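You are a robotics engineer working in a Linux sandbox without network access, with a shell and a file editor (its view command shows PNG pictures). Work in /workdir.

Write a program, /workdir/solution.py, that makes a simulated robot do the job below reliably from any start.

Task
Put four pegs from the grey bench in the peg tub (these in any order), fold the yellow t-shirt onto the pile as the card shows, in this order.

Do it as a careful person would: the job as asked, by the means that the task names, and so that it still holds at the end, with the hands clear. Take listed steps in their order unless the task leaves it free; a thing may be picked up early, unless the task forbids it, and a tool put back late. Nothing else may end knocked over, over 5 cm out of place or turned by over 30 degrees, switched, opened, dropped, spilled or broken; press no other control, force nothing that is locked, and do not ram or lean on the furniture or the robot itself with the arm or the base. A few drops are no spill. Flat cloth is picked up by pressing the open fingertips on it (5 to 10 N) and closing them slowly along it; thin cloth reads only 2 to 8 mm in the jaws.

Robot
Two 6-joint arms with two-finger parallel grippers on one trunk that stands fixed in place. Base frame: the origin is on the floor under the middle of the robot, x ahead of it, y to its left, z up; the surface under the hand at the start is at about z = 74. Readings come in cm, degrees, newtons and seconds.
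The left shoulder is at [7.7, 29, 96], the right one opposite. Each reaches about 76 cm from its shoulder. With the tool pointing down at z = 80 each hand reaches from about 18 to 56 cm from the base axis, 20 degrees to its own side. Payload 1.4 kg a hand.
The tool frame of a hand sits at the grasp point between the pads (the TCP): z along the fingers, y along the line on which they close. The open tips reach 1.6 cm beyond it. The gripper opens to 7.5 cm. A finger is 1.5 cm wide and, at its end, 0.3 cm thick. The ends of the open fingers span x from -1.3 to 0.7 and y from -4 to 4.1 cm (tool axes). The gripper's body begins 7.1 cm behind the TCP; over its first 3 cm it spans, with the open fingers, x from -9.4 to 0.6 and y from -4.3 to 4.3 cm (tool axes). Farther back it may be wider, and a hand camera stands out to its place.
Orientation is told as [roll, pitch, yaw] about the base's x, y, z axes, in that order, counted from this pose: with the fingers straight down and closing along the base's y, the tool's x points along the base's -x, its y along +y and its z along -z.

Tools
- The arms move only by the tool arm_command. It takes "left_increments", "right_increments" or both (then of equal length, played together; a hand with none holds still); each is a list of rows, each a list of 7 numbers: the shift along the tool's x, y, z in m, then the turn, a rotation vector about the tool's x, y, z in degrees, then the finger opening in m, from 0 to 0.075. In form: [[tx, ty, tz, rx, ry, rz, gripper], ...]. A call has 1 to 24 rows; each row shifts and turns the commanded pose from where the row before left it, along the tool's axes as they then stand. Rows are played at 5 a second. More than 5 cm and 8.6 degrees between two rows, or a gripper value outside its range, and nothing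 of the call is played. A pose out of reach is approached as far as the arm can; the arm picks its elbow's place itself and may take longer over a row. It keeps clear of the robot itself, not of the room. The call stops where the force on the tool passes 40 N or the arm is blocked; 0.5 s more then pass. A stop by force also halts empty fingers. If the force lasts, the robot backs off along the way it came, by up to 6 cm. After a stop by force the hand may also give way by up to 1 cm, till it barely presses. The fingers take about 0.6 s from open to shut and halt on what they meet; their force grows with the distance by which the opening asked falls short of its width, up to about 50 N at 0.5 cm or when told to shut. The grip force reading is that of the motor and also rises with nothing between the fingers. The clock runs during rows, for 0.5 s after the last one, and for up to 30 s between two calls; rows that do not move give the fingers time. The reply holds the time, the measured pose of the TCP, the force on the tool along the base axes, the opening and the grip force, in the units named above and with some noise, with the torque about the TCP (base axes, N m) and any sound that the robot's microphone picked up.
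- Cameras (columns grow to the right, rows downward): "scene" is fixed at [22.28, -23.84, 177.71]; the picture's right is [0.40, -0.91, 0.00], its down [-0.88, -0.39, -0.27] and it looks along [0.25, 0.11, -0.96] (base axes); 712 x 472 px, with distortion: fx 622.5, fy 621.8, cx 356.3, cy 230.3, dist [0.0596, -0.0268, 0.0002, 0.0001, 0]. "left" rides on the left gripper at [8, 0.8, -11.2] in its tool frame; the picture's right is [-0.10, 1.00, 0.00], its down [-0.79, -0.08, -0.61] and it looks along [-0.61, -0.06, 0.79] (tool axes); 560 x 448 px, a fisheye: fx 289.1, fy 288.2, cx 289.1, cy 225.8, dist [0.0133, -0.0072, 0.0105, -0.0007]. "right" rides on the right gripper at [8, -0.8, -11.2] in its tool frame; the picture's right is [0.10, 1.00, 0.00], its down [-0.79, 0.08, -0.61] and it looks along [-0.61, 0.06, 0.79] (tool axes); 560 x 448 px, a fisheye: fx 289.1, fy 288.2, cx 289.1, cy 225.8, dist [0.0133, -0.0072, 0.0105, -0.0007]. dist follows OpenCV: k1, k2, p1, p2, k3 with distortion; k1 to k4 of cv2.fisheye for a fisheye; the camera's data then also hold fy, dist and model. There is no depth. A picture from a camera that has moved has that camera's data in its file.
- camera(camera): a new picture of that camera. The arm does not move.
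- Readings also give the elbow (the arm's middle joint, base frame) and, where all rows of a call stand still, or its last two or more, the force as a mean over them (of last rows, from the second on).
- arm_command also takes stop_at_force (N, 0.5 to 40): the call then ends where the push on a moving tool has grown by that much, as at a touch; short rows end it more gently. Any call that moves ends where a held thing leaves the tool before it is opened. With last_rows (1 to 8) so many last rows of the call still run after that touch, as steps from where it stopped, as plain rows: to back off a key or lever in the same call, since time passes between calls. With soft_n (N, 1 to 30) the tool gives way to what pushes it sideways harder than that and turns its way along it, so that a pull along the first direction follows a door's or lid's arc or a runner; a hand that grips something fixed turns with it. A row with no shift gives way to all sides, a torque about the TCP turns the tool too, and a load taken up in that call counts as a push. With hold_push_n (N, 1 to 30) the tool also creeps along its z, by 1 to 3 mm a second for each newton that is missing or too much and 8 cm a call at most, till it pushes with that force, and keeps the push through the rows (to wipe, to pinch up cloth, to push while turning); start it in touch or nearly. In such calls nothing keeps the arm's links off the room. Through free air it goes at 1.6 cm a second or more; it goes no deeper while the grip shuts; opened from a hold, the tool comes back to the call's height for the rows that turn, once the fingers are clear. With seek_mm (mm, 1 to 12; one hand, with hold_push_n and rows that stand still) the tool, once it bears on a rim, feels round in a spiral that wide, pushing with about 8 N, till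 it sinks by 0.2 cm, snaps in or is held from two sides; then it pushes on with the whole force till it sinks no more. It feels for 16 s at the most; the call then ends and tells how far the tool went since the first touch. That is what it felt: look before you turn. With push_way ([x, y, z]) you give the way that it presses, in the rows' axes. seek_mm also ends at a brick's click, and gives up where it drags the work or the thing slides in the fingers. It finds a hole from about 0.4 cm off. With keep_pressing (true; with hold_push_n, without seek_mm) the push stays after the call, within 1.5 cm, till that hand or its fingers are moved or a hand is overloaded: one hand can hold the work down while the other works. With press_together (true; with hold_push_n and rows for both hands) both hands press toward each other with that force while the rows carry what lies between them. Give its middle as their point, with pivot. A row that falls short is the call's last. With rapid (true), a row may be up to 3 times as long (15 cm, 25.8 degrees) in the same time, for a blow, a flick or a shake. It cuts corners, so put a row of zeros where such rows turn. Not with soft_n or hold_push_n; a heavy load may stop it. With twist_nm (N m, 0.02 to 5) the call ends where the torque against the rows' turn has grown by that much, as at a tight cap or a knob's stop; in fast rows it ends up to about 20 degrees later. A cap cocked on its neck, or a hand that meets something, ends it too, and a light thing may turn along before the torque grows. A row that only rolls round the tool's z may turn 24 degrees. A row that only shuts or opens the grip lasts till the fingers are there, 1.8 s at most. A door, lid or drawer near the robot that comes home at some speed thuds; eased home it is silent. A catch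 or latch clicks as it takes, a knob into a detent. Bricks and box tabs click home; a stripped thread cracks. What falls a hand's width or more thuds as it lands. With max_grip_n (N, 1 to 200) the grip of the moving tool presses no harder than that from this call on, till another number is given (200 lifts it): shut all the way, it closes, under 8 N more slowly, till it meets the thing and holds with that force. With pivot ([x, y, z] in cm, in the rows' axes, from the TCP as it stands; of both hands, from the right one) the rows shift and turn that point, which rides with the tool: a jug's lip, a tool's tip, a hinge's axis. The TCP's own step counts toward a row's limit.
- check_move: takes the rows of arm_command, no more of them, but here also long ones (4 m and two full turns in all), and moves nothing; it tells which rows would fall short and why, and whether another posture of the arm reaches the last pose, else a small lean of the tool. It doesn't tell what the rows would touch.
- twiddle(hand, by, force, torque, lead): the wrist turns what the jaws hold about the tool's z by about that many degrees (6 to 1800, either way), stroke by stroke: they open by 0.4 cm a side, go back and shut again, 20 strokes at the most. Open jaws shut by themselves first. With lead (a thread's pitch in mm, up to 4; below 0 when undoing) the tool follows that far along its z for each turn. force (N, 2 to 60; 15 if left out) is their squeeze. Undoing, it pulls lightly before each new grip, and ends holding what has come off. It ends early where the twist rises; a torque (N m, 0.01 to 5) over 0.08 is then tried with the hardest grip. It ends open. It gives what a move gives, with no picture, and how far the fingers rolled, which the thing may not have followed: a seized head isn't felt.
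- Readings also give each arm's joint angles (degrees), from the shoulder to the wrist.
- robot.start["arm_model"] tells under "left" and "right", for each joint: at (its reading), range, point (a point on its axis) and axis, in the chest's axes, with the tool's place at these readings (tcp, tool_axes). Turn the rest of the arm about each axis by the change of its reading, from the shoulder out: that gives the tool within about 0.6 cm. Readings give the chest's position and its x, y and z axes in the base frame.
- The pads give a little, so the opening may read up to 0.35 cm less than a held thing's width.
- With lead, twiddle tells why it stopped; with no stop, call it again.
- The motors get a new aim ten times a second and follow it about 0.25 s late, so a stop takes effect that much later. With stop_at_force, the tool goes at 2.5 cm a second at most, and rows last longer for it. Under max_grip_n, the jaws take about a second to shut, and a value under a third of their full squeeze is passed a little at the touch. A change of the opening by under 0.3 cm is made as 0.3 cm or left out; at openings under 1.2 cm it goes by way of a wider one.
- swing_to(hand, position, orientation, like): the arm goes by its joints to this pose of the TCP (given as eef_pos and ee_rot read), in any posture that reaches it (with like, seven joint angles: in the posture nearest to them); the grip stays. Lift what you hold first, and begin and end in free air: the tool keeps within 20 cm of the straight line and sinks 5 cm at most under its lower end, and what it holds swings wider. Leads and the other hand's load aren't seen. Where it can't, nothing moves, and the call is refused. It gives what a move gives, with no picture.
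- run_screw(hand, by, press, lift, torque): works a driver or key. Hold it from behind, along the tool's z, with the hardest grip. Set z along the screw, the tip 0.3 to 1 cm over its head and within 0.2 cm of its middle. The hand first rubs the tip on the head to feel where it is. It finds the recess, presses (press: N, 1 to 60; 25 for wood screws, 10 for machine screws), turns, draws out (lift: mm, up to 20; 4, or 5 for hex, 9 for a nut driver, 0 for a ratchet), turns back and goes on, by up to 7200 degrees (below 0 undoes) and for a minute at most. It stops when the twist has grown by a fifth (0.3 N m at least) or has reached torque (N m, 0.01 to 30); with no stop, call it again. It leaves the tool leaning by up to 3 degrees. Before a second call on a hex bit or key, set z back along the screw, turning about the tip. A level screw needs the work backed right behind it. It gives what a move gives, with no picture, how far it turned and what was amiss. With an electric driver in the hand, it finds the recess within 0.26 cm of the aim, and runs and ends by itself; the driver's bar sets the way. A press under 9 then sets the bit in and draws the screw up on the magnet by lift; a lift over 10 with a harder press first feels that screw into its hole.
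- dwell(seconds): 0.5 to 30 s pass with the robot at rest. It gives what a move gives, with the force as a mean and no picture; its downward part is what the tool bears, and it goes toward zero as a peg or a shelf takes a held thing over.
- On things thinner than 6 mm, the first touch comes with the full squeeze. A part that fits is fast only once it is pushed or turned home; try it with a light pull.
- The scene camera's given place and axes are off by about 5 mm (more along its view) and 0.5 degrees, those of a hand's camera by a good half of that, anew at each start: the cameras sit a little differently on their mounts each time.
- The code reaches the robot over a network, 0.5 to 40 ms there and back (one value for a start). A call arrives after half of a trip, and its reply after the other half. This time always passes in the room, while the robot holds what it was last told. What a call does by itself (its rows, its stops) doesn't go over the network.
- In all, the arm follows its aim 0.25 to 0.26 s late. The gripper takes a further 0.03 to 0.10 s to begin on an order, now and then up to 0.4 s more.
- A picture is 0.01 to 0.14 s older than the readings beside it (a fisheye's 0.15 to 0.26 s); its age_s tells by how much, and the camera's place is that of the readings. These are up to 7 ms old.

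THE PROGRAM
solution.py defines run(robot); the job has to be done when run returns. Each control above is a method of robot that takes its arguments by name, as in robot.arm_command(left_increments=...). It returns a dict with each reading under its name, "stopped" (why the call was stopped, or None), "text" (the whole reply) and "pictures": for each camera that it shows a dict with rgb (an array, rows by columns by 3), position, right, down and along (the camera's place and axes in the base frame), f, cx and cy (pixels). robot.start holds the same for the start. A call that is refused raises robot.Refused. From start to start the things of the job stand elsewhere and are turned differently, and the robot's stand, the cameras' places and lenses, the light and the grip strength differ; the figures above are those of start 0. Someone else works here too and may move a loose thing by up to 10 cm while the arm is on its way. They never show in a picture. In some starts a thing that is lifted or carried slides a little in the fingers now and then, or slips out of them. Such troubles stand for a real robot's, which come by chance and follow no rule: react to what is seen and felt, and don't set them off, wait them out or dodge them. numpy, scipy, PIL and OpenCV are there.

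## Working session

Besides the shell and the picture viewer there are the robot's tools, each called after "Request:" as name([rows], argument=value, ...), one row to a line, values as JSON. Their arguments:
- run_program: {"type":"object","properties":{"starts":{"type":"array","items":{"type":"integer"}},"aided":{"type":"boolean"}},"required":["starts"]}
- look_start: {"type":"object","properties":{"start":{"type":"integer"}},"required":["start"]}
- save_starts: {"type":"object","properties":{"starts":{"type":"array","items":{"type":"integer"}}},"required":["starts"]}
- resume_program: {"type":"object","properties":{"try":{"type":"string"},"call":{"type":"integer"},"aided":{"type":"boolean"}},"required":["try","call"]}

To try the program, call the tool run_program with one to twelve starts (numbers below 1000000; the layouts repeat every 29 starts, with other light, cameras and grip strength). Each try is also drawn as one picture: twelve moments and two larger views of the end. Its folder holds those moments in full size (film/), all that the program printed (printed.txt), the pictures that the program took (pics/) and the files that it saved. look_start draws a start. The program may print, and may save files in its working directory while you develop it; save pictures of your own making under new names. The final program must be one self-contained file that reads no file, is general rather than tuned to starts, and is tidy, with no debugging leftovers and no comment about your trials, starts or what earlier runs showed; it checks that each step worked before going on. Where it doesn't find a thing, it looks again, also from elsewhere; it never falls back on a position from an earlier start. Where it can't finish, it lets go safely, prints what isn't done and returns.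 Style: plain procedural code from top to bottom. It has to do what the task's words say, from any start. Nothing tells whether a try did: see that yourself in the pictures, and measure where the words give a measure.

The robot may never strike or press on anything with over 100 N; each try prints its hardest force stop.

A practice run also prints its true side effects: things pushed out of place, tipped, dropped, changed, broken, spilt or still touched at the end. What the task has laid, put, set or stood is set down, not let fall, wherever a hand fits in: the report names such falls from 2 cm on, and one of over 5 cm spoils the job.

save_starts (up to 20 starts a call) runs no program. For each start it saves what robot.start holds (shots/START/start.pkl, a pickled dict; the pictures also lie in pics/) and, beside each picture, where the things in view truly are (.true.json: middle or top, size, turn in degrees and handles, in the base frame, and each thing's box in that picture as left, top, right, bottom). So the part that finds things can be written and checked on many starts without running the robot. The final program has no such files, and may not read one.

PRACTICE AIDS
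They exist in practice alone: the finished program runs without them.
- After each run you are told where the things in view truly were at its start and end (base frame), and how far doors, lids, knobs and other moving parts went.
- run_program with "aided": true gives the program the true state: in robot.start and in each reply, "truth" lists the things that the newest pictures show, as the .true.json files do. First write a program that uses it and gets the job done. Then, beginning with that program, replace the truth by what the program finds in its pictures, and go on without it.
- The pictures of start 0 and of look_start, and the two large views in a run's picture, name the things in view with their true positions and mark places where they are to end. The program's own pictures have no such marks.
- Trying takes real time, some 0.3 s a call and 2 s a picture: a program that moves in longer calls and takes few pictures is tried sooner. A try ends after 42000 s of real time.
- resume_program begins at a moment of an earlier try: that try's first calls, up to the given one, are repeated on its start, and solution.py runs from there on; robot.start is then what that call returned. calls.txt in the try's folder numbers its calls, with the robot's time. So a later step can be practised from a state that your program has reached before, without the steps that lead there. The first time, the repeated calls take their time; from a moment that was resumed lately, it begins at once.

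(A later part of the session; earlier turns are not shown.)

```bash
cd /workdir && cat src/d_pegs.py; cat src/f_fold.py
```

```text
# ---------------------------------------------------------------- the pegs and their tub

def drop_ways(hand, held, axes, yaw, count, shift=(0, 1.1), solver=tilted):
    """Postures over the tub and in it that lay the peg level, for grips with the TCP this far from under the peg."""
    facing = bearing(hand, state["tub"])
    spot = at(placed(vec(shift) * (1, (-1) ** count), state["tub"], facing)[0], BENCH + (1.7 if count else 0.8))
    spin = turned(UP * (facing - yaw)[..., None])
    tcp = spot + (spin @ held[..., None])[..., 0]
    return np.stack([solver(hand, tcp + height * UP, spin @ axes) for height in (5, 0)], -2)


def grip_places(pegs):
    """The three best places for the pads on the first of these pegs, clear of the others, and their costs."""
    (peg, angle), *others = pegs
    shift, aside = choices((0, 1.3, -1.3, 2.4, -2.4), (0, 0.7, -0.7))
    pads = placed(np.stack([shift, aside], 1), peg, angle)
    cost = 6 * abs(shift) + 15 * abs(aside)
    tips = placed(np.stack(choices((-0.7, 0.7), (-2, 2)), 1), pads, angle)
    for other in others:
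        spine = placed(np.stack(choices(np.linspace(-3.2, 3.2, 9), 0), 1), *other)
        cost += 40 * short_of(norm(tips[:, :, None] - spine).min((1, 2)), 1.6)
    best = np.argsort(cost)[:3]
    return pads[best], cost[best]


def plan_peg(hand, pegs, count):
    """The cost of the best grip on the first peg, postures over and at it, the opening, and the grip for drop_ways."""
    peg, angle = pegs[0]
    flip, twist, lean, side, which = choices((0, 180), (0, 15, -15, 30, -30, 45, -45), np.arange(-48, 49, 4),
                                             (0, 10, -10, 20, -20), range(3))
    pads, cost = (values[which.astype(int)] for values in grip_places(pegs))
    yaw = angle + flip + twist
    axes = turned(at(unit(yaw), 0) * side[:, None]) @ tool(yaw, lean)
    opening = PEG_OPENING + 0.05 * abs(twist)
    tcp = at(pads - axes[:, :2, 2], BENCH + 0.3 + tip_drop(axes, opening))
    held = tcp - at(peg + ((pads - peg) @ unit(angle + 90))[:, None] * unit(angle + 90), BENCH)
    ways = np.concatenate([np.stack([solve(hand, tcp + height * UP, axes) for height in (4, 0)], 1),
                           drop_ways(hand, held, axes, yaw, count, solver=solve)], 1)
    on_cloth = np.max([depth(state["shirt"])[cell(pads + way * unit(yaw + 90))] for way in (-2, 2)], 0)
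    cost += 0.6 * abs(twist) + 0.3 * abs(lean) + 1.2 * abs(side) + 10 * np.clip(on_cloth + 1, 0, 2)
    cost += 15 * short_of(headroom(hand, ways).min(1), 0.5) + 0.5 * short_of(ways[..., 2], 45).max(1)
    best = np.nan_to_num(cost, nan=np.inf).argmin()
    return np.nan_to_num(cost[best], nan=np.inf), ways[best, :2], opening[best], (held[best], axes[best], yaw[best])


def pegs_near(place):
    """A finder for the peg that lies at a place, followed by the others in view."""
    def find(view):
        pegs = sorted(find_pegs(view) + find_pegs(view, pairs=True), key=lambda peg: norm(peg[0] - place))
        return pegs if pegs and norm(pegs[0][0] - place) < 3 else None
    return find


def inspect_peg(peg, count):
    """The hand for a peg seen from afar, and the pegs that it sees from close by, this one first; else None."""
    hand = min(HANDS, key=lambda hand: plan_peg(hand, [peg], count)[0] - 20 * (hand == state.get("peg_hand")))
    state["peg_hand"] = hand
    with suppress(Trouble):
        return hand, seek(hand, pegs_near(peg[0]), peg[0], "a peg")


def stow_peg(hand, pegs, count):
    """Take the first of these pegs and lay it in the tub, which holds so many already."""
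    cost, (over, down), opening, held = plan_peg(hand, pegs, count)
    log("peg", hand, *pegs[0], cost, [t["centre"] for t in true("peg") if norm(t["centre"][:2] - pegs[0][0]) < 3])  #dev
    if cost > 190:
        raise Trouble("a peg is out of reach")
    travel({hand: over}, opening=opening)
    move({hand: [down]}, step=2, rest=1)
    grip([hand], 0)
    if width(hand) < 1.0:
        grip([hand], opening)
        press({hand: shifted(hand, down, -1.1 * UP)}, 0.9)
        down = shifted(hand, aim_joints(hand), UP)
        move({hand: [down]})
        grip([hand], 0)
    log("took", width(hand), lag(hand))  #dev
    if not 1.0 < width(hand) < 3.6:
        raise Trouble("a peg was missed")
    move({hand: [over]})
    try:
        state["tub"] = seek(hand, find_tub, state["tub"], "the tub")
        log("tub", state["tub"], width(hand), [t["centre"] for t in true("peg tub")])  #dev
        map_things()
        above, inside = drop_ways(hand, *held, count)
        if width(hand) < 1.0 or np.isnan([above, inside]).any():
            raise Trouble("a peg could not be brought to the tub")
        travel({hand: above})
    except Trouble:
        if width(hand) > 1.0:
            travel({hand: over})
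            move({hand: [down]}, step=2)
        raise
    for shift in ((0, -1.1), (-1.2, 0), (1.2, 0), (0, 2.2), None):
        move({hand: [inside]}, step=2, rest=2)
        log("drop", lag(hand))  #dev
        if lag(hand)[2] < 1.2 or shift is None:
            break
        ways = drop_ways(hand, *held, count, shift)
        if not np.isnan(ways).any():
            move({hand: [above]}, {hand: ways[:1]})
            above, inside = ways
    grip([hand], width(hand) + 0.9, rest=1)
    move({hand: [above]}, step=3)


def loose_pegs(views, pairs=False, times=2):
    """The pegs that these pictures show on the bench at least so many times, those seen most often first."""
    seen = [peg for view in views for peg in find_pegs(view, pairs) if state["free_of_tub"][cell(peg[0])] > -1]
    pegs = []
    while seen:
        groups = [[other for other in seen if norm(other[0] - peg[0]) < 2] for peg in seen]
        best = max(range(len(seen)), key=lambda k: len(groups[k]))
        if len(groups[best]) >= times:
            pegs.append(seen[best])
        seen = [peg for peg in seen if norm(peg[0] - seen[best][0]) >= 2]
    return pegs


def stow_pegs(views):
    """Put the pegs in the tub, and look again till none is left on the bench."""
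    count, confirmed = 0, True
    for again in range(7):
        pegs = loose_pegs(views)
        if count < PEGS and not (pegs and confirmed):
            pegs = loose_pegs(views, pairs=True) or loose_pegs(views, times=1)
        log("pegs", count, *[peg[0] for peg in pegs])  #dev
        confirmed = False
        for peg in pegs:
            found = inspect_peg(peg, count)
            if found:
                confirmed = True
                try:
                    stow_peg(*found, count)
                    count += 1
                except Trouble as trouble:
                    log("trouble", trouble)  #dev
                    let_go()
        if count >= PEGS and not confirmed:
            return
        tub = state["tub"]
        views = sweep("left", (25, -10, -45)) + sweep("right", (50, 15, -20) if again % 2 else (35, 0))
        views += views_of(nearest_hand(tub), tub, ((100, 0, 0), (100, 60, 0)))
    raise Trouble("not all four pegs are in the tub")


def plan_slide(hand, goal):
    """Postures that hold the tub by its rim on its way to this place: on the bench, just off it, and over it."""
    round_by, flip, side, lean = choices(np.arange(0, 360, 15), (90, -90), (0, 10, 20), np.arange(-48, 49, 6))
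    axes = turned(at(unit(round_by + 90), 0) * side[:, None]) @ tool(round_by + flip, lean)
    rim = at((TUB_RADIUS - 0.3) * unit(round_by), BENCH + TUB_HEIGHT - 1.2) - 0.5 * axes[..., 2]
    tcp = at(np.linspace(state["tub"], goal, 5), 0) + rim[:, None]
    ways = np.stack([solve(hand, tcp + height * UP, axes[:, None]) for height in (0, 0.7, 5)], 1)
    able = ~np.isnan(ways).any((1, 2, 3))
    cost = (0.5 * abs(lean) + abs(side - 6) + np.clip(40 - ways[..., 2], 0, None).max((1, 2)))[able]
    cost[headroom(hand, ways[able]).min((1, 2)) < 0.3] = np.inf
    return ways[able][cost.argmin()] if np.isfinite(cost).any() else None


def slide_tub(goals, costs):
    """Take the tub by its rim to the cheapest of these places that it can go to."""
    room = np.minimum(state["free_of_tub"], -depth(state["shirt"]))[cell(np.linspace(state["tub"], goals, 12, axis=1))]
    clear = room.min(1) > min(room[0, 0], TUB_RADIUS + 1) - 1
    options = [(costs[k] + 0.1 * far, hand, goals[k]) for k in np.flatnonzero(clear) for hand in HANDS
               for far in [max(norm(place - BASE[hand][:2]) for place in (goals[k], state["tub"]))] if far < 71]
    for _, hand, goal in sorted(options, key=lambda option: option[0])[:40]:
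        if plan_slide(hand, goal) is not None:
            state["tub"] = seek(hand, find_tub, state["tub"], "the tub")
            ways = plan_slide(hand, goal)
            if ways is not None:
                break
    else:
        raise Trouble("the tub has no free way")
    down, carried, over = ways
    travel({hand: over[0]}, opening=3.2)
    move({hand: down[:1]}, step=2, rest=1)
    grip([hand], 0, rest=2, max_grip_n=20)
    log("rim", hand, width(hand), state["tub"], goal, down[0])  #dev
    try:
        move({hand: carried[:1]}, {hand: carried[1:]}, {hand: [(down[-1] + carried[-1]) / 2]}, step=2.5, rest=1)
    finally:
        grip([hand], 2, rest=1, max_grip_n=200)
        state["tub"] = state["tub"] + (aim_point(hand) - pose_of(hand, down[0])[0])[:2]
        rise([hand], 6)
        map_things()
        state["tub"] = seek(hand, find_tub, state["tub"], "the tub")
        map_things()


def clear_tub_from(area):
    """Set the tub aside, away from the pile, if it stands near this area."""
    away = -depth(area)
    far = np.min([norm(GRID - BASE[hand][:2]) for hand in HANDS], 0)
    cost = 0.1 * norm(GRID - state["home"]) - 0.15 * norm(GRID - state["pile"][:2]) - np.minimum(away, 20)
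    cost += 0.6 * short_of(-far, -60) + 2 * short_of(-far, -67) + short_of(far, 28)
    cost += 1.5 * short_of(away, TUB_RADIUS + 6)
    goals = GRID[::4, ::4][state["free_of_tub"][::4, ::4] > TUB_RADIUS + 1.5]
    for _ in range(2):
        better = goals[cost[cell(goals)] < cost[cell(state["tub"])] - 3]
        if away[cell(state["tub"])] > TUB_RADIUS + 7 or not len(better):
            return
        try:
            slide_tub(better, cost[cell(better)])
        except Trouble as trouble:
            log("trouble", trouble)  #dev
            return


def put_tub_back():
    goals = np.vstack([state["home"], GRID[::8, ::8][state["free_of_tub"][::8, ::8] > TUB_RADIUS + 1]])
    for attempt in range(5):
        state["tub"] = seek(nearest_hand(state["tub"]), find_tub, state["tub"], "the tub")
        off = norm(state["tub"] - state["home"])
        if off < 2.5 + 0.5 * attempt:
            return
        better = goals[norm(goals - state["home"]) < off - 1]
        slide_tub(better, norm(better - state["home"]))
    raise Trouble("the tub is not back in its place")
# ---------------------------------------------------------------- folding

def edges(hem, collar, stations):
    """How far the shirt reaches to either side of its middle line, at these distances from its hem."""
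    across = np.arange(-30, 30, CELL)
    inside = state["shirt"][cell(placed(np.stack(choices(stations, across), 1), hem, collar))].reshape(len(across), -1)
    return np.stack([across[inside.argmax(0)], across[::-1][inside[::-1].argmax(0)]]) * inside.any(0)


def ends(hem, collar, places):
    """Where the shirt begins and ends along its length, at these distances from its middle line."""
    return 20 - edges(hem + 20 * unit(collar), collar + 90, places)[::-1]


def reach_of(hem, collar, side, stations):
    return side * edges(hem, collar, stations)[int(side > 0)]


def widest(hem, collar, side, stations):
    """How far the shirt reaches out on this side within these distances from its hem, and at which distance."""
    reaches = ndimage.uniform_filter1d(reach_of(hem, collar, side, stations), 3)
    return reaches.max(), stations[reaches > reaches.max() - 0.7].mean()


def middle_line(hem, collar, halves):
    """The middle of the hem and the heading of the collar, measured from the sides that are {side: this far out}."""
    stations = np.arange(8, 24.0 if min(halves.values()) > 12 else 34.0)
    for _ in range(2):
        middles = np.mean([side * (reach_of(hem, collar, side, stations) - half) for side, half in halves.items()], 0)
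        slope, offset = np.polyfit(stations, middles, 1)
        hem, collar = hem + offset * unit(collar + 90), collar + np.degrees(np.arctan(slope))
    return hem + np.median(ends(hem, collar, np.arange(-5, 6.0))[0]) * unit(collar), collar


def arc(shift, height, landing):
    """Distances and heights along an arc that ends this far above the bench."""
    shares = np.linspace(0, 1, 13)[1:]
    return shift * (1 - np.cos(np.pi * shares)) / 2, height * np.sin(np.pi * shares) ** 1.3 + landing * shares


def plan_flap(hand, spot, way, shift, tilt):
    """Cost, pinch and postures that take an edge at a spot over in an arc, the tool tilting back toward the fold."""
    costs, plans = (values[:150] for values in pinch_options(hand, spot, way + 90, 1, 180))
    along, height = arc(shift, 0.36 * shift, 0.5)
    tilts = turned(at(unit(way + 90), 0) * np.linspace(0, tilt, len(along) + 1)[1:, None])
    axes = tilts @ pose_of(hand, plans[:, 1])[1][:, None]
    tips = spot + along[:, None] * unit(way)
    ways = tilted(hand, at(tips - 1.6 * axes[..., :2, 2], BENCH + height + tip_drop(axes, 0.3)), axes)
    forced = np.degrees(np.arccos((pose_of(hand, ways)[1][..., 2] * axes[..., 2]).sum(-1).clip(-1, 1))).max(1)
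    costs = np.where(headroom(hand, ways).min(1) > -0.5, costs + forced, np.inf)
    best = np.argsort(costs)[:1]
    return costs[best].min(initial=np.inf), plans[best], ways[best]


def fold_edge(hem, collar, side, stations, line, slant, tilt):
    """Take the shirt's side, where it is widest within these distances from the hem, over a fold at this line."""
    for again in range(3):
        outer, station = widest(hem, collar, side, stations)
        if outer < line + 2.8:
            return
        spot = placed(vec((station, side * (outer - 1.1))), hem, collar)[0]
        shift = 2 * (max(outer, BREADTH / 2 + (tilt > 0) - 2 * again) - line) - 3.8
        options = {(hand, less): plan_flap(hand, spot, collar - (90 - slant) * side, shift, tilt - less)
                   for hand in HANDS for less in {0, tilt / 2, tilt}}
        hand, less = min(options, key=lambda option: options[option][0] + option[1])
        cost, plans, ways = options[hand, less]
        log("flap", hand, side, station, outer, line, shift, tilt - less, cost)  #dev
        if np.isinf(cost):
            raise Trouble("a fold is out of reach")
        plans = {hand: plans[0]}
        try:
            park(OTHER[hand])
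            found = approach(plans, PINCH)[hand]
            pinch(plans)
            move({hand: shifted(hand, ways[0], found)}, step=3, rest=1)
            move({hand: [shifted(hand, aim_joints(hand), UP * (tilt - less) / 60)]}, opening=2.5, rest=1)
            back_off({hand: -4 * pose_of(hand, aim_joints(hand))[1][:, 2]}, 5)
        except Trouble as trouble:
            log("trouble", trouble)  #dev
            release([hand])
        see_shirt()
        log("edges", edges(hem, collar, np.arange(2, 40, 6.0)))  #dev
    raise Trouble("a side would not stay folded")


def fold_sides(hem, collar):
    """Fold each side in, at the hem so far that the chest will hide it, then by the sleeve; give the middle line."""
    corner, sleeve = np.arange(2, 3.1, 0.5), np.arange(25, 37.0)
    fold_edge(hem, collar, 1, corner, AT_HEM + 0.7, 0, 0)
    hem, collar = middle_line(hem, collar, {-1: BREADTH / 2})
    fold_edge(hem, collar, 1, sleeve, AT_SLEEVE, 7, 45)
    hem, collar = middle_line(hem, collar, {-1: BREADTH / 2})
    fold_edge(hem, collar, -1, corner, AT_HEM, 0, 0)
    first = np.median(reach_of(hem, collar, 1, sleeve))
    log("first", first)  #dev
    fold_edge(hem, collar, -1, sleeve, AT_SLEEVE + np.clip(AT_SLEEVE - first, -0.7, 0.5), 7, 45)
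    return middle_line(hem, collar, {1: AT_SLEEVE, -1: AT_SLEEVE})


def plan_hem_fold(spots, collar, shift, draw):
    """Pinches at these spots, and the postures that lift them to draw the shirt back, then roll them over."""
    along = arc(shift, 0, 0)[0]
    height = np.interp(along, (0, 2.5, 8, shift - 7, shift - 2.5, shift), (0, 4, 6.5, 7, 5, 1.5))
    along = short_of(draw, along)
    path = at(along[:, None] * unit(collar), np.maximum(height, 2.2 * draw * (1 - along / 24)))
    plans = plan_pinches(dict(zip(HANDS, spots)), dict(zip(HANDS, (collar + 135, collar - 135))), fussy=1)
    yaws = plans and {hand: level_yaw(hand, plans[hand][1]) + spin for hand, spin in zip(HANDS, (-70, 70))}
    landings = plans and plan_pinches(dict(zip(HANDS, spots + path[-1, :2])), yaws, 1.5, 360)
    log("hem fold", spots, shift, draw, bool(plans), bool(landings))  #dev
    shares = np.linspace(0, 1, len(path) + 1)[1:, None]
    for splay in (0, 6, 12, 18, 24) if landings else ():
        ways = {}
        for hand, side in zip(HANDS, (-1, 1)):
            both = np.array([plans[hand][1], landings[hand][1]])
            first, last = pose_of(hand, both)[0]
            points = first + path + (last - first - at(path[-1, :2], 0)) * shares + PRESS * UP
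            apart = turned(at(-side * unit(collar), 0) * splay * np.sin(np.pi * shares).clip(0, 0.6) / 0.6)
            ways[hand] = tilted(hand, points, apart @ pose_of(hand, between(both, shares[:, 0]))[1])
        if gap(ways).min() > 2.2:
            return plans, ways


def fold_hem(hem, collar):
    """Fold the hem up to the collar by its corners, first drawing the shirt back where it lies too near the robot.

    It goes slowly, so that the upper half does not drag the lower one along.
    """
    sides = edges(hem, collar, np.arange(1.5, 4)).mean(1)
    sides = sides.mean() + max(np.ptp(sides) / 2 - 1.2, 5.5) * vec(-1, 1)
    corners = placed(np.stack([ends(hem, collar, sides)[0].clip(-1.5, 2) + 1.4, sides], 1), hem, collar)
    too_near = 24.5 - (corners + HEM_SHIFT * unit(collar))[:, 0].min()
    draw = np.clip(max(too_near, LENGTH - 4 - brink_from(hem, collar)), 0, 9)
    for inset, more in itertools.product(range(5), (0, 2)):
        planned = plan_hem_fold(corners + inset * unit(collar), collar, HEM_SHIFT - 2 * inset, draw + more)
        if planned:
            break
    else:
        raise Trouble("the hem fold is out of reach")
    plans, ways = planned
    found = approach(plans, PINCH, apart=0.2)
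    pinch(plans)
    move({hand: shifted(hand, ways[hand], found[hand]) for hand in HANDS}, step=1.2, rest=1)
    release(HANDS)
    state["shirt"] = norm(GRID - hem - (32 - draw) * unit(collar)) < 5


def find_fold(place, collar):
    """The middle of the fold of a shirt that is folded in half about here, and the heading from it."""
    across = np.arange(-6, 6.5, 0.5)
    for _ in range(2):
        place = place + np.median(edges(place, collar, np.arange(3, 12.0)).mean(0)) * unit(collar + 90)
        slope, offset = np.polyfit(across, ends(place, collar, across)[0], 1)
        place, collar = place + offset * unit(collar), collar - np.degrees(np.arctan(slope))
    return place, collar


def sticks_out():
    """Whether the outermost bits of the folded shirt stand out of its body."""
    spots = GRID[state["shirt"]] @ unit(box_of(opened(state["shirt"], 2.5))[1] + vec(0, 90)).T
    least, low, high, most = np.percentile(spots, (0, 2, 98, 100), axis=0)
    log("out", low - least, most - high)  #dev
    return np.max([low - least, most - high]) > 2.35


def lies_neat(size):
    """Whether the folded shirt is square and of about this size, with nothing sticking out.

    What hangs over the bench's edge is not seen, and is missing from its length.
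    """
    sides = vec(*box_of(opened(state["shirt"], 2.5))[2:])
    square = state["shirt"].sum() * CELL ** 2 > 0.8 * sides.prod()
    log("neat", sides, 100 * state["shirt"].sum() * CELL ** 2 / sides.prod())  #dev
    sides[0] += 1.0 * (state["shirt"] & ~state["bench"]).any()
    return square and abs(sides - size).max() < 2.4 and not sticks_out()


def fold_shirt():
    """Spread the shirt and fold it to the size of those on the pile, anew if need be; give its fold and heading."""
    for attempt in range(FOLD_TRIES):
        hem, collar = spread_shirt()
        checkpoint("flat")  #dev
        try:
            hem, collar = fold_sides(hem, collar)
            checkpoint("sides")  #dev
            fold_hem(hem, collar)
            see_shirt(BENCH + 1.2)
            fold, collar = find_fold(hem + ends(hem, collar, np.zeros(1))[0] * unit(collar), collar)
            log("packet", fold, collar, edges(fold, collar, np.arange(1, 24, 3.0)), ends(fold, collar, np.arange(-8, 9, 4.0)))  #dev
            checkpoint("hem")  #dev
            if lies_neat(FOLDED - SETTLING) or attempt == FOLD_TRIES - 1 or state["lays"] > MOST_LAYS - 15:
                return fold, collar
        except Trouble as trouble:
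            log("trouble", trouble)  #dev
            let_go()
    raise Trouble("the shirt could not be folded")
```

```bash
cd /workdir && sed -n 1,330p src/e_cloth.py
```

```text
# ---------------------------------------------------------------- handling cloth

def see_shirt(z=BENCH + 0.4):
    """Look till the whole shirt has been seen; keep its top view and give its colours."""
    views, targets = [], [GRID[state["shirt"]].mean(0)]
    ground = (depth(closed(state["bench"], 15)) > 0) | (norm(GRID - state["pile"][:2]) < 18)
    ground = ground & (state["card"] < 5) | (depth(state["bench"]) > -1.5)
    for attempt in range(5):
        stands = ((110, 0, 0), (102, 0, 0), (102, 50, 0), (102, -50, 0))
        views += itertools.islice(views_of(nearest_hand(targets[-1]), targets[-1], stands), 1)
        found = []
        if views:
            colours, quality = mosaic(views, z)
            found = patches(closed(coloured(colours, "yellow") & ground & (quality > 0), 0.4), 60)
        if not found:
            views += sweep("left", (5, -40)) + sweep("right", (-50, -5, 40))
            continue
        unseen = [GRID[patch].mean(0) for patch in patches(rim_of(found[0], 0, 1.5) & ground & (quality < 0.22), 0.5)]
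        unseen = [place for place in unseen if norm(place - targets).min() > 4]
        if not unseen:
            break
        targets.append(unseen[0])
    if not found:
        raise Trouble("the shirt is not on the bench")
    printed = (depth(found[0]) > -4) & ground & (colours[..., 2] - colours[..., 0] > 0.3) & (state["obstacles"] > 2)
    printed &= depth(covered(outline(found[0]))) > -1.5 * (z < BENCH + 2)
    state["shirt"] = opened(ndimage.binary_fill_holes(found[0] | closed(printed | found[0], 0.6)), 0.4)
    state["shirt"] = patches(state["shirt"], 0)[0]
    keep(colours)  #dev
    return colours


def corners_of(mask):
    """The convex corners of a mask: their places, the headings that lead into them, and their angles."""
    edge = ndimage.gaussian_filter1d(outline(mask), 1.5, axis=0, mode="wrap")
    before, after = (np.roll(edge, shift, 0) - edge for shift in (10, -10))
    angle = abs(wrap(heading(before) - heading(after)))
    angle[~mask[cell(edge + (before + after) / 2)]] = 180
    sharp = (angle == ndimage.minimum_filter1d(angle, 25, mode="wrap")) & (angle < 140)
    return edge[sharp], heading(before + after)[sharp], angle[sharp]


def pinch_options(hand, spot, yaw, fussy, period, surface=BENCH):
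    """Costs and postures (over and on the cloth) of the pinches with level fingertips at a spot, the cheapest first.

    They close across about this yaw; with a period of 360 it also matters which finger is on which side.
    """
    turn, lean = choices(np.arange(-180, 180, 10), np.arange(-45, 53, 3))
    axes = tool(yaw + turn, lean)
    tcp = at(spot - 1.6 * axes[:, :2, 2], surface + tip_drop(axes, PINCH))
    ways = np.stack([solve(hand, tcp + height * UP, axes) for height in (3.5, -PRESS)], 1)
    cost = 0.05 * abs(ways[:, 1, 5]) + 0.5 * abs(lean) + 0.5 * np.clip(35 - ways[:, 0, 2], 0, None)
    cost += fussy * abs(wrap(turn, period))
    able = np.flatnonzero((headroom(hand, ways).min(1) > -0.5) & (fussy * abs(wrap(turn, period)) < 46))
    order = able[np.argsort(cost[able])]
    return cost[order], ways[order]


def level_yaw(hand, joints):
    return heading(pose_of(hand, joints)[1][:, 1]) - 90


def plan_pinches(spots, yaws, fussy=0.3, period=180):
    """Postures of the best pinches for these hands at their spots; None if there are none."""
    options = {hand: pinch_options(hand, spots[hand], yaws[hand], fussy, period) for hand in spots}
    if not all(len(costs) for costs, _ in options.values()):
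        return None
    if len(spots) == 1:
        return {hand: ways[0] for hand, (_, ways) in options.items()}
    costs = options["left"][0][:, None] + options["right"][0]
    order = np.argsort(costs, None)[:12000]
    for some in np.array_split(order, len(order) // 600 + 1):
        ways = {hand: options[hand][1][k] for hand, k in zip(HANDS, np.unravel_index(some, costs.shape))}
        apart = gap(ways).min(1) > 3
        if apart.any():
            return {hand: ways[hand][apart.argmax()] for hand in HANDS}


def shifted(hand, joints, shift):
    """These postures with the TCP shifted, where the arm can do that."""
    tcp, axes = pose_of(hand, joints)
    moved = tilted(hand, tcp + shift, axes)
    return np.where(np.isnan(moved), joints, moved)


def seen_shift(hand, spot, z):
    """How far this hand sees the shirt's outline round a spot off from where the top view has it."""
    colours, quality = top_view(snapshot(hand), z)
    near = (norm(GRID - spot) < 9) & (depth(quality > 0.1) > 0.5)
    edge = GRID[near & (abs(depth(closed(coloured(colours, "yellow"), 0.4))) < 0.2)]
    shifts = np.stack(choices(*[np.arange(-2, 2.1, CELL)] * 2), 1)
    misfit = abs(depth(state["shirt"])[cell(edge - shifts[:, None])]).clip(0, 1.5).sum(1)
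    return shifts[(misfit / max(len(edge), 30) + 0.08 * norm(shifts)).argmin()]


def approach(plans, opening, z=BENCH + 0.5, apart=3.0):
    """Bring the hands over their pinches and let each check its place by its own camera; give the shifts found.

    Neither hand shifts away from the other by more than this.
    """
    high = {hand: shifted(hand, plans[hand][0], 6 * UP) for hand in plans}
    if len(plans) == 2 and gap(high) < 2.5:
        high = {hand: plans[hand][0] for hand in plans}
    travel(high, opening=0)
    shifts = {hand: at(seen_shift(hand, pose_of(hand, plans[hand][1])[0][:2], z), 0) for hand in plans}
    log("shifts", *shifts.values())  #dev
    for hand in plans:
        away = at(unit(heading(aim_point(hand) - aim_point(OTHER[hand]))), 0)
        shifts[hand] -= away * max(shifts[hand] @ away - apart, 0)
        plans[hand] = shifted(hand, plans[hand], shifts[hand])
    move({hand: [plans[hand][0]] for hand in plans}, opening=opening, rest=1)
    return shifts


def press(goals, deep, harder=dict.fromkeys(HANDS, 0)):
    """Go down to these postures, and trim them till the fingertips bear on the cloth as hard as they should.

    An arm is the stiffer the nearer it works to its base, and so is told to go less deep there.
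    """
    far = {hand: norm(pose_of(hand, goals[hand])[0][:2] - BASE[hand][:2]) for hand in goals}
    wanted = {hand: (deep + harder[hand]) * np.clip((far[hand] / 46) ** 2, 0.55, 1) for hand in goals}
    off = {hand: deep - wanted[hand] for hand in goals}
    for _ in range(4):
        goals = {hand: shifted(hand, goals[hand], UP * np.clip(off[hand], -0.7, 0.7)) for hand in goals}
        try:
            move({hand: [goals[hand]] for hand in goals}, step=2, rest=1)
        except Trouble:
            wanted = {hand: 0.7 * wanted[hand] for hand in goals}
            off = dict.fromkeys(goals, 0.6)
            continue
        off = {hand: lag(hand)[2] - wanted[hand] for hand in goals}
        log("press", *[np.r_[lag(hand), wanted[hand], state["reply"][hand + "_wrist_force"][2]] for hand in goals])  #dev
        if max(map(abs, off.values())) < 0.35:
            return


def pinch(plans, opening=PINCH):
    """Press the open fingertips on the cloth and close them, harder and again where they come up empty."""
    empty = list(plans)
    for attempt in range(3):
        harder = {hand: 0.3 * attempt + 0.08 * min(state["misses"][hand], 3) for hand in empty}
        press({hand: plans[hand][1] for hand in empty}, PRESS, harder)
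        grip(empty, 0)
        log("shut", *[round(width(hand), 2) for hand in plans])  #dev
        empty = [hand for hand in plans if width(hand) < 0.11]
        if not empty:
            return
        state["misses"].update({hand: state["misses"][hand] + 1 for hand in empty})
        move({hand: [plans[hand][0]] for hand in empty}, opening=opening + 0.7 * (attempt + 1))
    raise Trouble("the cloth could not be pinched")


def release(hands, opening=PINCH):
    grip(hands, opening, rest=1)
    rise(hands, 6)


def back_off(shifts, height):
    """Draw the open hands out of the cloth by these shifts, as far as they can go, and lift them."""
    with suppress(Trouble):
        move({hand: [shifted(hand, aim_joints(hand), shift)] for hand, shift in shifts.items()}, step=2)
    rise(shifts, height)


def yaw_of(hand):
    """The yaw of a hand, as postures takes it."""
    joints = aim_joints(hand)
    tcp, axes = pose_of(hand, joints)
    facing = bearing(hand, tcp)
    tilt = np.degrees(np.arctan2(axes[:2, 2] @ unit(facing), -axes[2, 2]))
    return heading(axes[:, 1] @ tool(facing, tilt) @ DOWN) + facing - 90


def carry(paths, yaws, step=4.6, rest=0):
    """Take the hands along these lists of points, in step, turning them evenly to these yaws."""
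    ways = {}
    for hand, path in paths.items():
        facing = bearing(hand, path)
        first = wrap(yaw_of(hand) - bearing(hand, aim_point(hand)))
        rolls = np.linspace(first, np.clip(wrap(yaws[hand] - facing[-1]), -105, 105), len(path) + 1)[1:]
        ways[hand] = postures(hand, path, facing + rolls)
        for share, margin in ((1, -0.7), (0.5, -0.7), (0, -0.7), (0, -2)):
            others = postures(hand, path, facing + rolls * share, margin)
            ways[hand] = np.where(np.isnan(ways[hand]), others, ways[hand])
    if len(path) > 1 and any(np.isnan(way[-1, 0]) for way in ways.values()):
        ways = {hand: way[:-1] for hand, way in ways.items()}
    both = {hand: ways.get(hand, aim_joints(hand)) for hand in HANDS}
    if gap(both).min() < -1:
        log("carry", gap(both), *[np.c_[paths[h], ways[h]] for h in paths])  #dev
        raise Trouble("the hands cannot take the cloth that way")
    move(ways, step=step, rest=rest)
    if not all(map(holds, paths)):
        raise Trouble("the cloth slipped")


def strain(hand, points):
    """How hard it is for a hand to work at these places on the bench: zero where it is easy."""
    far = norm(points - BASE[hand][:2])
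    near_robot = np.clip(25 - points[..., 0], 0, None) * (abs(points[..., 1]) < 60)
    return 0.1 * np.clip(far - 56, 0, None) ** 2 + 3 * np.clip(far - 67, 0, None) + 0.3 * near_robot ** 2


def sampled(headings, count=6000):
    """Places on the bench, spread evenly, each with one of these headings."""
    draw = np.random.default_rng(0)
    places = GRID[(state["free_of_tub"] > 1) & (norm(GRID) < 85)]
    return places[draw.integers(len(places), size=count)], draw.choice(headings, count)


def lay_path(end, trail, run, height, flare=1.0):
    """Points from this high and this far toward the trailing heading down to the end of a lay.

    With a flare above one the path flattens toward its end, which draws all of the cloth behind the hands.
    """
    shares = np.linspace(1, 0, 7)
    return at(end[:, None] + (run[:, None] * shares)[..., None] * unit(trail)[:, None],
              BENCH + 2.3 + height[:, None] * shares ** flare)


def best_lay(paths, cost):
    """Of the lays with these paths for the hands, the index of the cheapest that the arms can follow."""
    order = np.argsort(cost)
    for some in np.array_split(order[:1200], 8):
        ways = {hand: postures(hand, paths[hand][some], bearing(hand, paths[hand][some])) for hand in paths}
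        able = np.all([~np.isnan(way).any((1, 2)) for way in ways.values()], 0)
        if len(ways) == 2:
            able &= gap(ways).min(1) > 2
        if able.any():
            return some[able.argmax()]
    raise Trouble("there is no room to lay the shirt out")


def hold_points(middles, trail, span):
    """Where the left and the right hand are, this far apart across the trailing heading, round these middles."""
    across = at(unit(90 + wrap(trail, 180)), 0)[..., None, :] * span / 2
    return {"left": middles + across, "right": middles - across}


def lift_to(points, yaws):
    """Lift the cloth, upward first and then over, till the hands are at these points."""
    shares = np.linspace(0, 1, 7)[1:, None] ** vec(1.6, 1.6, 0.9)
    carry({hand: aim_point(hand) + (points[hand] - aim_point(hand)) * shares for hand in points}, yaws)


def stretch():
    """Draw the hands apart till the cloth between them is taut; give the span that it has."""
    for _ in range(16):
        across = aim_point("left") - aim_point("right")
        way = across / norm(across)
        held_back = (lag("right") - lag("left")) @ way
        log("span", norm(across), held_back)  #dev
        if held_back > 1.7 or norm(across) > 56:
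            break
        carry({hand: (aim_point(hand) + way * side)[None] for hand, side in zip(HANDS, (1.5, -1.5))},
              {hand: yaw_of(hand) for hand in HANDS}, rest=1)
    return norm(across) - held_back - 0.5


def plan_strip(hand, way):
    """A path for one hand that draws what hangs from it into a strip trailing about this way, both ends in reach."""
    end, trail = sampled(ALL_ROUND, 30000)
    off = abs(wrap(trail - way))
    run = np.resize(vec(68, 60, 52), len(end))
    paths = lay_path(end, trail, run, np.full(len(end), 51))
    room = state["free"][cell(placed(np.stack(choices(np.linspace(0, 48, 7), (-5, 5)), 1), end, trail))]
    cost = short_of(room, 5).sum(1) - 0.05 * np.minimum(room.min(1), 12) + 0.03 * off + 0.15 * short_of(-off, -40)
    cost += short_of(state["free"][cell(paths[:, 0])], 4) - 0.1 * run
    tips = end, end + 48 * unit(trail)
    cost += np.min([strain("left", left) + strain("right", right) for left, right in (tips, tips[::-1])], 0)
    cost += strain(hand, end) + 99 * (norm(paths[:, 0, :2] - BASE[hand][:2]) > 66)
    best = best_lay({hand: paths}, cost)
    log("strip", hand, end[best], trail[best], run[best], cost[best])  #dev
    return paths[best]


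def lay_strip(hand, path):
    lift_to({hand: path[0]}, {hand: bearing(hand, path[0])})
    carry({hand: path[1:]}, {hand: bearing(hand, path[-1])})
    release([hand])
    state.update(shirt=norm(GRID - path[4, :2]) < 5, held=path[-1:, :2], way=path[0, 1] - path[-1, 1])


def let_go():
    """Free the hands: lay down what hangs from them, open them and lift them clear."""
    for _ in range(4):
        hanging = sorted((hand for hand in HANDS if holds(hand) and aim_point(hand)[2] > BENCH + 4), key=width)[-1:]
        try:
            for hand in HANDS:
                if hand not in hanging:
                    release([hand], min(max(width(hand) + 1, 2.5), 7.5))
            for hand in hanging:
                park(OTHER[hand])
                lay_strip(hand, plan_strip(hand, 90 if hand == "left" else -90))
            return
        except Trouble as trouble:
            log("trouble letting go", trouble)  #dev
            continue


# ---------------------------------------------------------------- spreading the shirt

def plan_spread():
    """Where to spread the shirt for folding: the middle of its hem and the heading of its collar."""
    far = np.max([norm(GRID - BASE[hand][:2]) for hand in HANDS], 0)
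    if depth(state["bench"] & (far < 66)).max() < 12:
        raise Trouble("too little of the bench lies within reach of both hands")
    hem, collar = sampled(np.arange(150, 211, 2.5), 60000)

    def points(*marks):
        return placed(vec(*marks, *(vec(*marks) * (1, -1))), hem, collar)

    body = points((0, 2), (0, 7), (0, 11), (0, 15.5), (14, 15.5))
    sleeves, neck = points((26, 18), (34, 19)), points((LENGTH, 6))
    cost = 3 * short_of(state["free_of_tub"][cell(np.concatenate([body, sleeves], 1))], 2).sum(1)
    cost += 0.4 * short_of(state["free_of_tub"][cell(neck)], 2).sum(1) + 0.25 * abs(collar - 180)
    for_tub = state["free_of_tub"][cell(placed(vec((-6, -25), (0, -27), (10, -28)), hem, collar))].max(1)
    cost += short_of(for_tub, TUB_RADIUS + 2)
    cost += 0.5 * short_of(state["obstacles"][cell(points((26, 22), (34, 24)))], 4).sum(1)
    cost += 2 * short_of(sleeves[:, 1::2, 0], 22).sum(1) + 0.3 * short_of(neck[..., 0], 21).sum(1)
    cost += 1.5 * short_of(points((31, 0))[:, 0, 1], -5)
    for hand, corner in zip(HANDS[::-1], np.swapaxes(points((1.4, 6)), 0, 1)):
        far = norm(corner - BASE[hand][:2])
        cost += 0.015 * short_of(-far, -56) ** 2 + 0.5 * short_of(-far, -63.5) + 6 * short_of(-far, -66.5)
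    set_heights(BENCH + state["card"])
    best = next((k for k in np.argsort(cost)[:500] if can_lay_hem(hem[k], collar[k])), None)
    map_things()
    if best is None:
        raise Trouble("there is no room to spread the shirt")
    log("spread at", hem[best], collar[best], cost[best])  #dev
    return hem[best], collar[best]
```

```bash
cd /workdir && sed -n 331,610p src/e_cloth.py
```

```text
def can_lay_hem(hem, collar):
    paths = hold_points(plan_hem_lay(hem, collar), collar, BREADTH - 1)
    return gap({hand: postures(hand, path, bearing(hand, path), 0) for hand, path in paths.items()}).min() > 1.5


def work_area(hem, collar):
    """The cells that a shirt spread here covers, and those between it and the pile."""
    shirt = placed(vec((0, -16), (0, 16), (26, -18), (34, -25), (LENGTH, -20), (LENGTH, 30)), hem, collar)
    return covered(np.vstack([shirt, placed(vec((14, 0), (-14, 0)), state["pile"][:2], state["pile"][2])]))


def brink_from(place, way):
    """How far the bench goes on from this place toward this heading."""
    steps = np.arange(15, 70, 0.5)
    return steps[state["bench"][cell(place + steps[:, None] * unit(way))].argmin()]


def plan_hem_lay(hem, collar):
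    """Middles between the hands that lay the hanging shirt in its place, over the bench's edge if there is room."""
    brink = brink_from(hem, collar)
    if (hem + brink * unit(collar))[0] > PLATE[0] + 7:
        along, height = vec((brink + 4, 49), (brink + 4, 33), (brink + 3, 17), (brink - 3, 12), (brink * 0.65, 8),
                            (brink * 0.35, 5), (2.7, 2.3)).T
    else:
        run = min((hem[0] - PLATE[0] - 2) / -unit(collar)[0], LENGTH + 5)
        along, height = np.vstack([(run, 49), np.linspace((run, min(run + 1, 44)), (2, 2.3), 7)]).T
    return at(hem + along[:, None] * unit(collar), BENCH + height)


def plan_lay(span):
    """Middles between the hands that lay out what hangs between them toward the robot; and where it trails."""
    end, trail = sampled(np.arange(-60, 61, 5.0), 15000)
    run = np.resize(vec(39, 36, 33, 30), len(end))
    middles = lay_path(end, trail, run, np.maximum(run, 33), 1.3)
    sheet = np.stack(choices(np.linspace(0, 32, 5), np.linspace(-1, 1, 5)), 1)
    sheet[:, 1] *= np.interp(sheet[:, 0], (0, 32), (span / 2 + 2, 17))
    margins = np.where((sheet[:, 0] == 0) & (abs(sheet[:, 1]) < span / 2), 6, 3.5)
    cost = short_of(state["free"][cell(placed(sheet, end, trail))], margins).sum(1) + 0.02 * abs(trail) - 0.3 * run
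    cost += short_of(state["free"][cell(placed(vec((0, -12), (0, 0), (0, 12)), middles[:, 0, :2], trail))], 1).sum(1)
    for along, width_there in ((0, span), (30, 26)):
        for hand, points in hold_points(at(end + along * unit(trail), 0)[:, None], trail, width_there).items():
            cost += strain(hand, points[:, 0, :2])
    paths = hold_points(middles, trail, span)
    cost += sum(2 * short_of(-norm(paths[hand][:, 0, :2] - BASE[hand][:2]), -64) for hand in HANDS)
    best = best_lay(paths, cost)
    log("lay two", span, end[best], trail[best], run[best], cost[best])  #dev
    return middles[best], trail[best]


def smooth_out(yaw):
    """Set both pinches down and open them outward, so that the fingertips draw the pleats flat."""
    spots = {hand: aim_point(hand)[:2] + 1.6 * pose_of(hand, aim_joints(hand))[1][:2, 2] for hand in HANDS}
    landings = plan_pinches(spots, dict.fromkeys(HANDS, yaw), fussy=2, period=360)
    if landings:
        move({hand: [shifted(hand, landings[hand][1], 0.2 * UP)] for hand in HANDS}, step=2, rest=1)
        apart = at(2.2 * unit(heading(spots["left"] - spots["right"])), 0)
        move({hand: [shifted(hand, aim_joints(hand), side * apart)] for hand, side in zip(HANDS, (1, -1))},
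             step=0.8, opening=PINCH, rest=1)


def lay_by_two(plans, likely_hem):
    """Hang the shirt from two pinches, draw it taut and lay it out: in its place for folding if they hold the hem.

    Gives the kind of lay that it was.
    """
    span = norm(pose_of("left", plans["left"][1])[0] - pose_of("right", plans["right"][1])[0])
    in_place = plan_hem_lay(*state["spread"]), state["spread"][1]
    middles, trail = in_place if likely_hem else plan_lay(max(span, 40))
    approach(plans, PINCH)
    pinch(plans)
    hang = hold_points(middles, trail, max(span - 4, 20))
    lift_to({hand: hang[hand][0] for hand in HANDS}, dict.fromkeys(HANDS, wrap(trail, 180)))
    span = stretch()
    layers = np.array([width(hand) for hand in HANDS])
    by_hem = BREADTH - 8 < span < BREADTH + (4.5 if likely_hem else 1.5 if layers.max() < THICK else -1)
    log("taut", span, by_hem)  #dev
    middles, trail = in_place if by_hem else plan_lay(span)
    slack = np.linspace(0, 0 if by_hem else 2.5, len(middles))[:, None]
    paths, yaws = hold_points(middles, trail, span - slack), dict.fromkeys(HANDS, wrap(trail, 180))
    lift_to({hand: paths[hand][0] for hand in HANDS}, yaws)
    carry({hand: paths[hand][1:] for hand in HANDS}, yaws, step=3.2)
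    if by_hem:
        smooth_out(wrap(trail, 180))
    release(HANDS)
    state["shirt"] = norm(GRID - middles[-1, :2] - 18 * unit(trail)) < 5
    state["held"] = np.array([paths[hand][-1, :2] for hand in HANDS])
    state["by_neck"] = (span < LENGTH + 1) & (layers > max(THICK, layers.min() + 0.12))
    return "hem" if by_hem else "pair"


def lay_by_one(spots, yaws, ways, surface=BENCH):
    """Lay the shirt as a strip from the first of these spots that can be pinched, if possible by a single layer."""
    tried = 0
    for spot, yaw, way in zip(spots, yaws, ways):
        options = {hand: pinch_options(hand, spot, yaw, 0.2, 180, surface) for hand in HANDS}
        hand = min(HANDS, key=lambda hand: options[hand][0].min(initial=np.inf))
        if not len(options[hand][0]):
            continue
        plans, path = {hand: options[hand][1][0]}, plan_strip(hand, way)
        park(OTHER[hand])
        approach(plans, PINCH, surface + 0.5)
        pinch(plans)
        tried += 1
        if width(hand) < 0.65 or tried == 2:
            lay_strip(hand, path)
            return
        release([hand])
    raise Trouble("no corner of the shirt could be pinched")


def find_hem():
    """The middle of the hem, the heading from it toward the collar, and its length, if the hem lies open."""
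    places, _, _ = corners_of(state["shirt"])
    inside = depth(state["shirt"])
    best = 1, None
    for first, second in itertools.permutations(places, 2):
        span, middle, collar = norm(second - first), (first + second) / 2, heading(second - first) + 90
        if BREADTH - 6 < span < BREADTH + 3:
            edge = np.stack(choices(0, np.linspace(-0.5, 0.5, 13) * span), 1)
            sides = [np.stack(choices(np.arange(2, 15, 2), side * span / 2), 1) for side in (-1, 1)]
            edge, *sides = (abs(inside[cell(placed(line, middle, collar))]) for line in (edge, *sides))
            filled = inside[cell(middle + 9 * unit(collar))] > 6
            score = 4 - edge.max() - min(side.mean() for side in sides) - 0.4 * max(side.mean() for side in sides)
            if filled and score > best[0]:
                best = score, (middle, collar, span)
    log("hem", best[0])  #dev
    return best[1]


def shows_print(colours, hem, collar):
    """Whether the print shows on the chest of a shirt with the middle of its hem here."""
    along, across = ((GRID - hem) @ unit(collar + turn) for turn in (0, 90))
    chest = (along > 15) & (along < 26) & (abs(across) < 8) & (depth(state["shirt"]) > 1.5)
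    return (chest & (colours[..., 2] > colours[..., 0])).sum() * CELL ** 2 > 5


def lies_flat(hem, collar):
    """Whether the shirt covers its whole shape, as far as that is on the bench, with both sleeves out."""
    half = np.vstack([np.stack(choices(np.arange(6, 35, 2), np.arange(0, 15, 2)), 1),
                      [[2, 0], [2, 6], [2, 13], [32, 16.3], [38.5, 0], [39, 6]]])
    shape = np.vstack([half, half * (1, -1)])
    where = cell(placed(shape, hem, collar))
    along, across = ((GRID[state["shirt"]] - hem) @ unit(collar + turn) for turn in (0, 90))
    stray = (along < -3) | (along < 20) & (abs(across) > 17.5) | (along > LENGTH + 3)
    log("flat", shape[~state["shirt"][where] & state["bench"][where]][:6], stray.sum())  #dev
    unseen = ~state["bench"][where] | (GRID_X[where] < PLATE[0] + 5)
    return (state["shirt"][where] | unseen).all() and stray.sum() * CELL ** 2 < 2


def plan_pair(spots, yaws, fussy=0.3, period=180):
    """Pinches for the left and the right hand at these spots; None if the hands would have to cross or cannot."""
    if abs(wrap(heading(spots[0] - spots[1]) - 90)) < 65:
        return plan_pinches(dict(zip(HANDS, spots)), dict(zip(HANDS, yaws)), fussy, period)


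def pair_at(corners, pairs):
    """Pinches at the first of these pairs of corners that the hands can take; None if there is none."""
    places, inward, _ = corners
    for pair in pairs[:6]:
        order = sorted(pair, key=lambda k: -places[k, 1])
        plans = plan_pair(places[order] + 2.3 * unit(inward[order]), inward[order])
        if plans:
            log("pair", places[order])  #dev
            return plans


def pairs_to_take(places, least):
    """Pairs of these corners, the best first: those that may be the hem's, and those that open the shirt further.

    The hem is a straight edge that trailed in the last lay. The ends of a strip must be this far apart. A thick
    corner that was held less than the shirt's diagonal from the other one is likely the neck, and not taken again.
    """
    held, inside, hems, others = state["held"], depth(state["shirt"]), {}, {}
    trailing = abs((places - held[0]) @ unit(heading(held[-1] - held[0]) + 90))
    for new, old in itertools.permutations(range(len(places)), 2):
        span, off = norm(places[new] - places[old]), norm(held - places[old]).min()
        edge = inside[cell(np.linspace(places[new], places[old], 15))]
        if len(held) == 1 and span > least:
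            others[new, old] = span
        elif len(held) == 2 and trailing[new] > 12 and off < 8 and span > 20:
            neck = state["by_neck"][norm(held - places[old]).argmin()]
            others[new, old] = trailing[new] - 0.3 * off + 0.3 * span - 10 * neck
        elif len(held) == 2 and trailing[new] > trailing[old] > 13 and 22.5 < span < 34 and abs(edge - 1.8).max() < 2.4:
            hems[new, old] = trailing[new] + trailing[old]
    return [sorted(pairs, key=pairs.get, reverse=True) for pairs in (hems, others)]


def lay_by_a_corner(lays):
    """Lay the shirt from the corner that trailed last time, or else from a sharp and near one.

    Strips go to and fro, so that each end keeps to its own side.
    """
    places, inward, angles = corners_of(state["shirt"])
    cost = angles + norm(places) + 5 * np.minimum(strain("left", places), strain("right", places))
    if len(state["held"]):
        cost -= 5 * norm(places[:, None] - state["held"]).min(1)
    elif len(lays) > 1:
        cost += 40 * np.random.default_rng(len(lays)).random(len(cost))
    order = np.argsort(cost)
    way = 90 if lays[-1] in ("strip", "turn") and state["way"] < 0 else -90
    lay_by_one(places[order] + 2.3 * unit(inward[order]), inward[order], itertools.repeat(way))
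    return "strip"


def lay_open_shirt(hem, collar, face_up):
    """Lay an open shirt anew, each hand taking a corner of the side that is its own once the shirt lies face down.

    Where the hands would have to cross for that, one corner is first taken to its own side, and the rest trails.
    """
    sides = vec(1, -1) if face_up else vec(-1, 1)
    inner = GRID[depth(state["shirt"]) > 1.6]
    corners = [inner[(inner @ unit(collar + 135 * side)).argmax()] for side in sides]
    sleeves = [hem + station * unit(collar) + (outer - 2) * unit(collar + 90 * side)
               for side in sides for outer, station in [widest(hem, collar, side, np.arange(22, 38.0))]]
    spots, yaws = np.array(corners + sleeves), collar - np.r_[45 * sides, 90 * sides]
    for pair in ([2, 3], [0, 3], [2, 1]):
        plans = plan_pair(spots[pair], yaws[pair])
        if plans:
            log("known pair", pair, spots[pair])  #dev
            return lay_by_two(plans, False)
    lay_by_one(spots, yaws, (-90, 90, -90, 90))
    return "turn"


def lay_anew(colours, lays):
    """Lay the shirt in the way that suits how it lies after these kinds of lay; give the kind of this one."""
    area = state["shirt"].sum() * CELL ** 2
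    if lays[-1] == "hem" and area > 950:
        return lay_open_shirt(*state["spread"], shows_print(colours, *state["spread"]))
    found = find_hem() if lays[-1] in ("hem", "pair") else None
    if found:
        hem, collar, span = found
        face_up = shows_print(colours, hem, collar)
        spots = placed(vec((1, 1.9 - span / 2), (1, span / 2 - 1.9)), hem, collar)
        plans = None if face_up else plan_pair(spots, [collar - 180] * 2, 1, 360)
        log("face up", face_up, collar, bool(plans))  #dev
        if plans:
            return lay_by_two(plans, True)
        if face_up or area > 950:
            return lay_open_shirt(hem, collar, face_up)
    if len(state["held"]):
        corners = corners_of(state["shirt"])
        sure = lays[-1] == "turn" or lays[-3:] == ["strip"] * 3
        hems, others = pairs_to_take(corners[0], 34 if sure else 40 if lays[-2:] == ["strip"] * 2 else 44)
        plans = pair_at(corners, hems) if lays[-1] == "pair" and lays[-2] in ("pair", "hem") else None
        if plans:
            return lay_by_two(plans, True)
        plans = pair_at(corners, others) if lays[-4:] != ["pair"] * 4 and (area > 400 or sure) else None
        if plans:
            return lay_by_two(plans, False)
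    return lay_by_a_corner(lays)


def spread_shirt():
    """Open the shirt, corner by corner, till it lies flat and face down; give the middle of its hem and its heading."""
    state["held"], lays = np.zeros((0, 2)), ["none"]
    while state["lays"] < MOST_LAYS:
        state["lays"] += 1
        try:
            colours = see_shirt()
            if lays[-1] == "hem":
                hem, collar = middle_line(*state["spread"], {1: BREADTH / 2, -1: BREADTH / 2})
                if lies_flat(hem, collar) and not shows_print(colours, hem, collar):
                    return hem, collar
            lays.append(lay_anew(colours, lays))
        except Trouble as trouble:
            log("trouble", trouble)  #dev
            state["held"] = np.zeros((0, 2))
            lays.append("none")
            let_go()
            if lays[-6:] == ["none"] * 6:
                raise
    raise Trouble("the shirt could not be spread")
```

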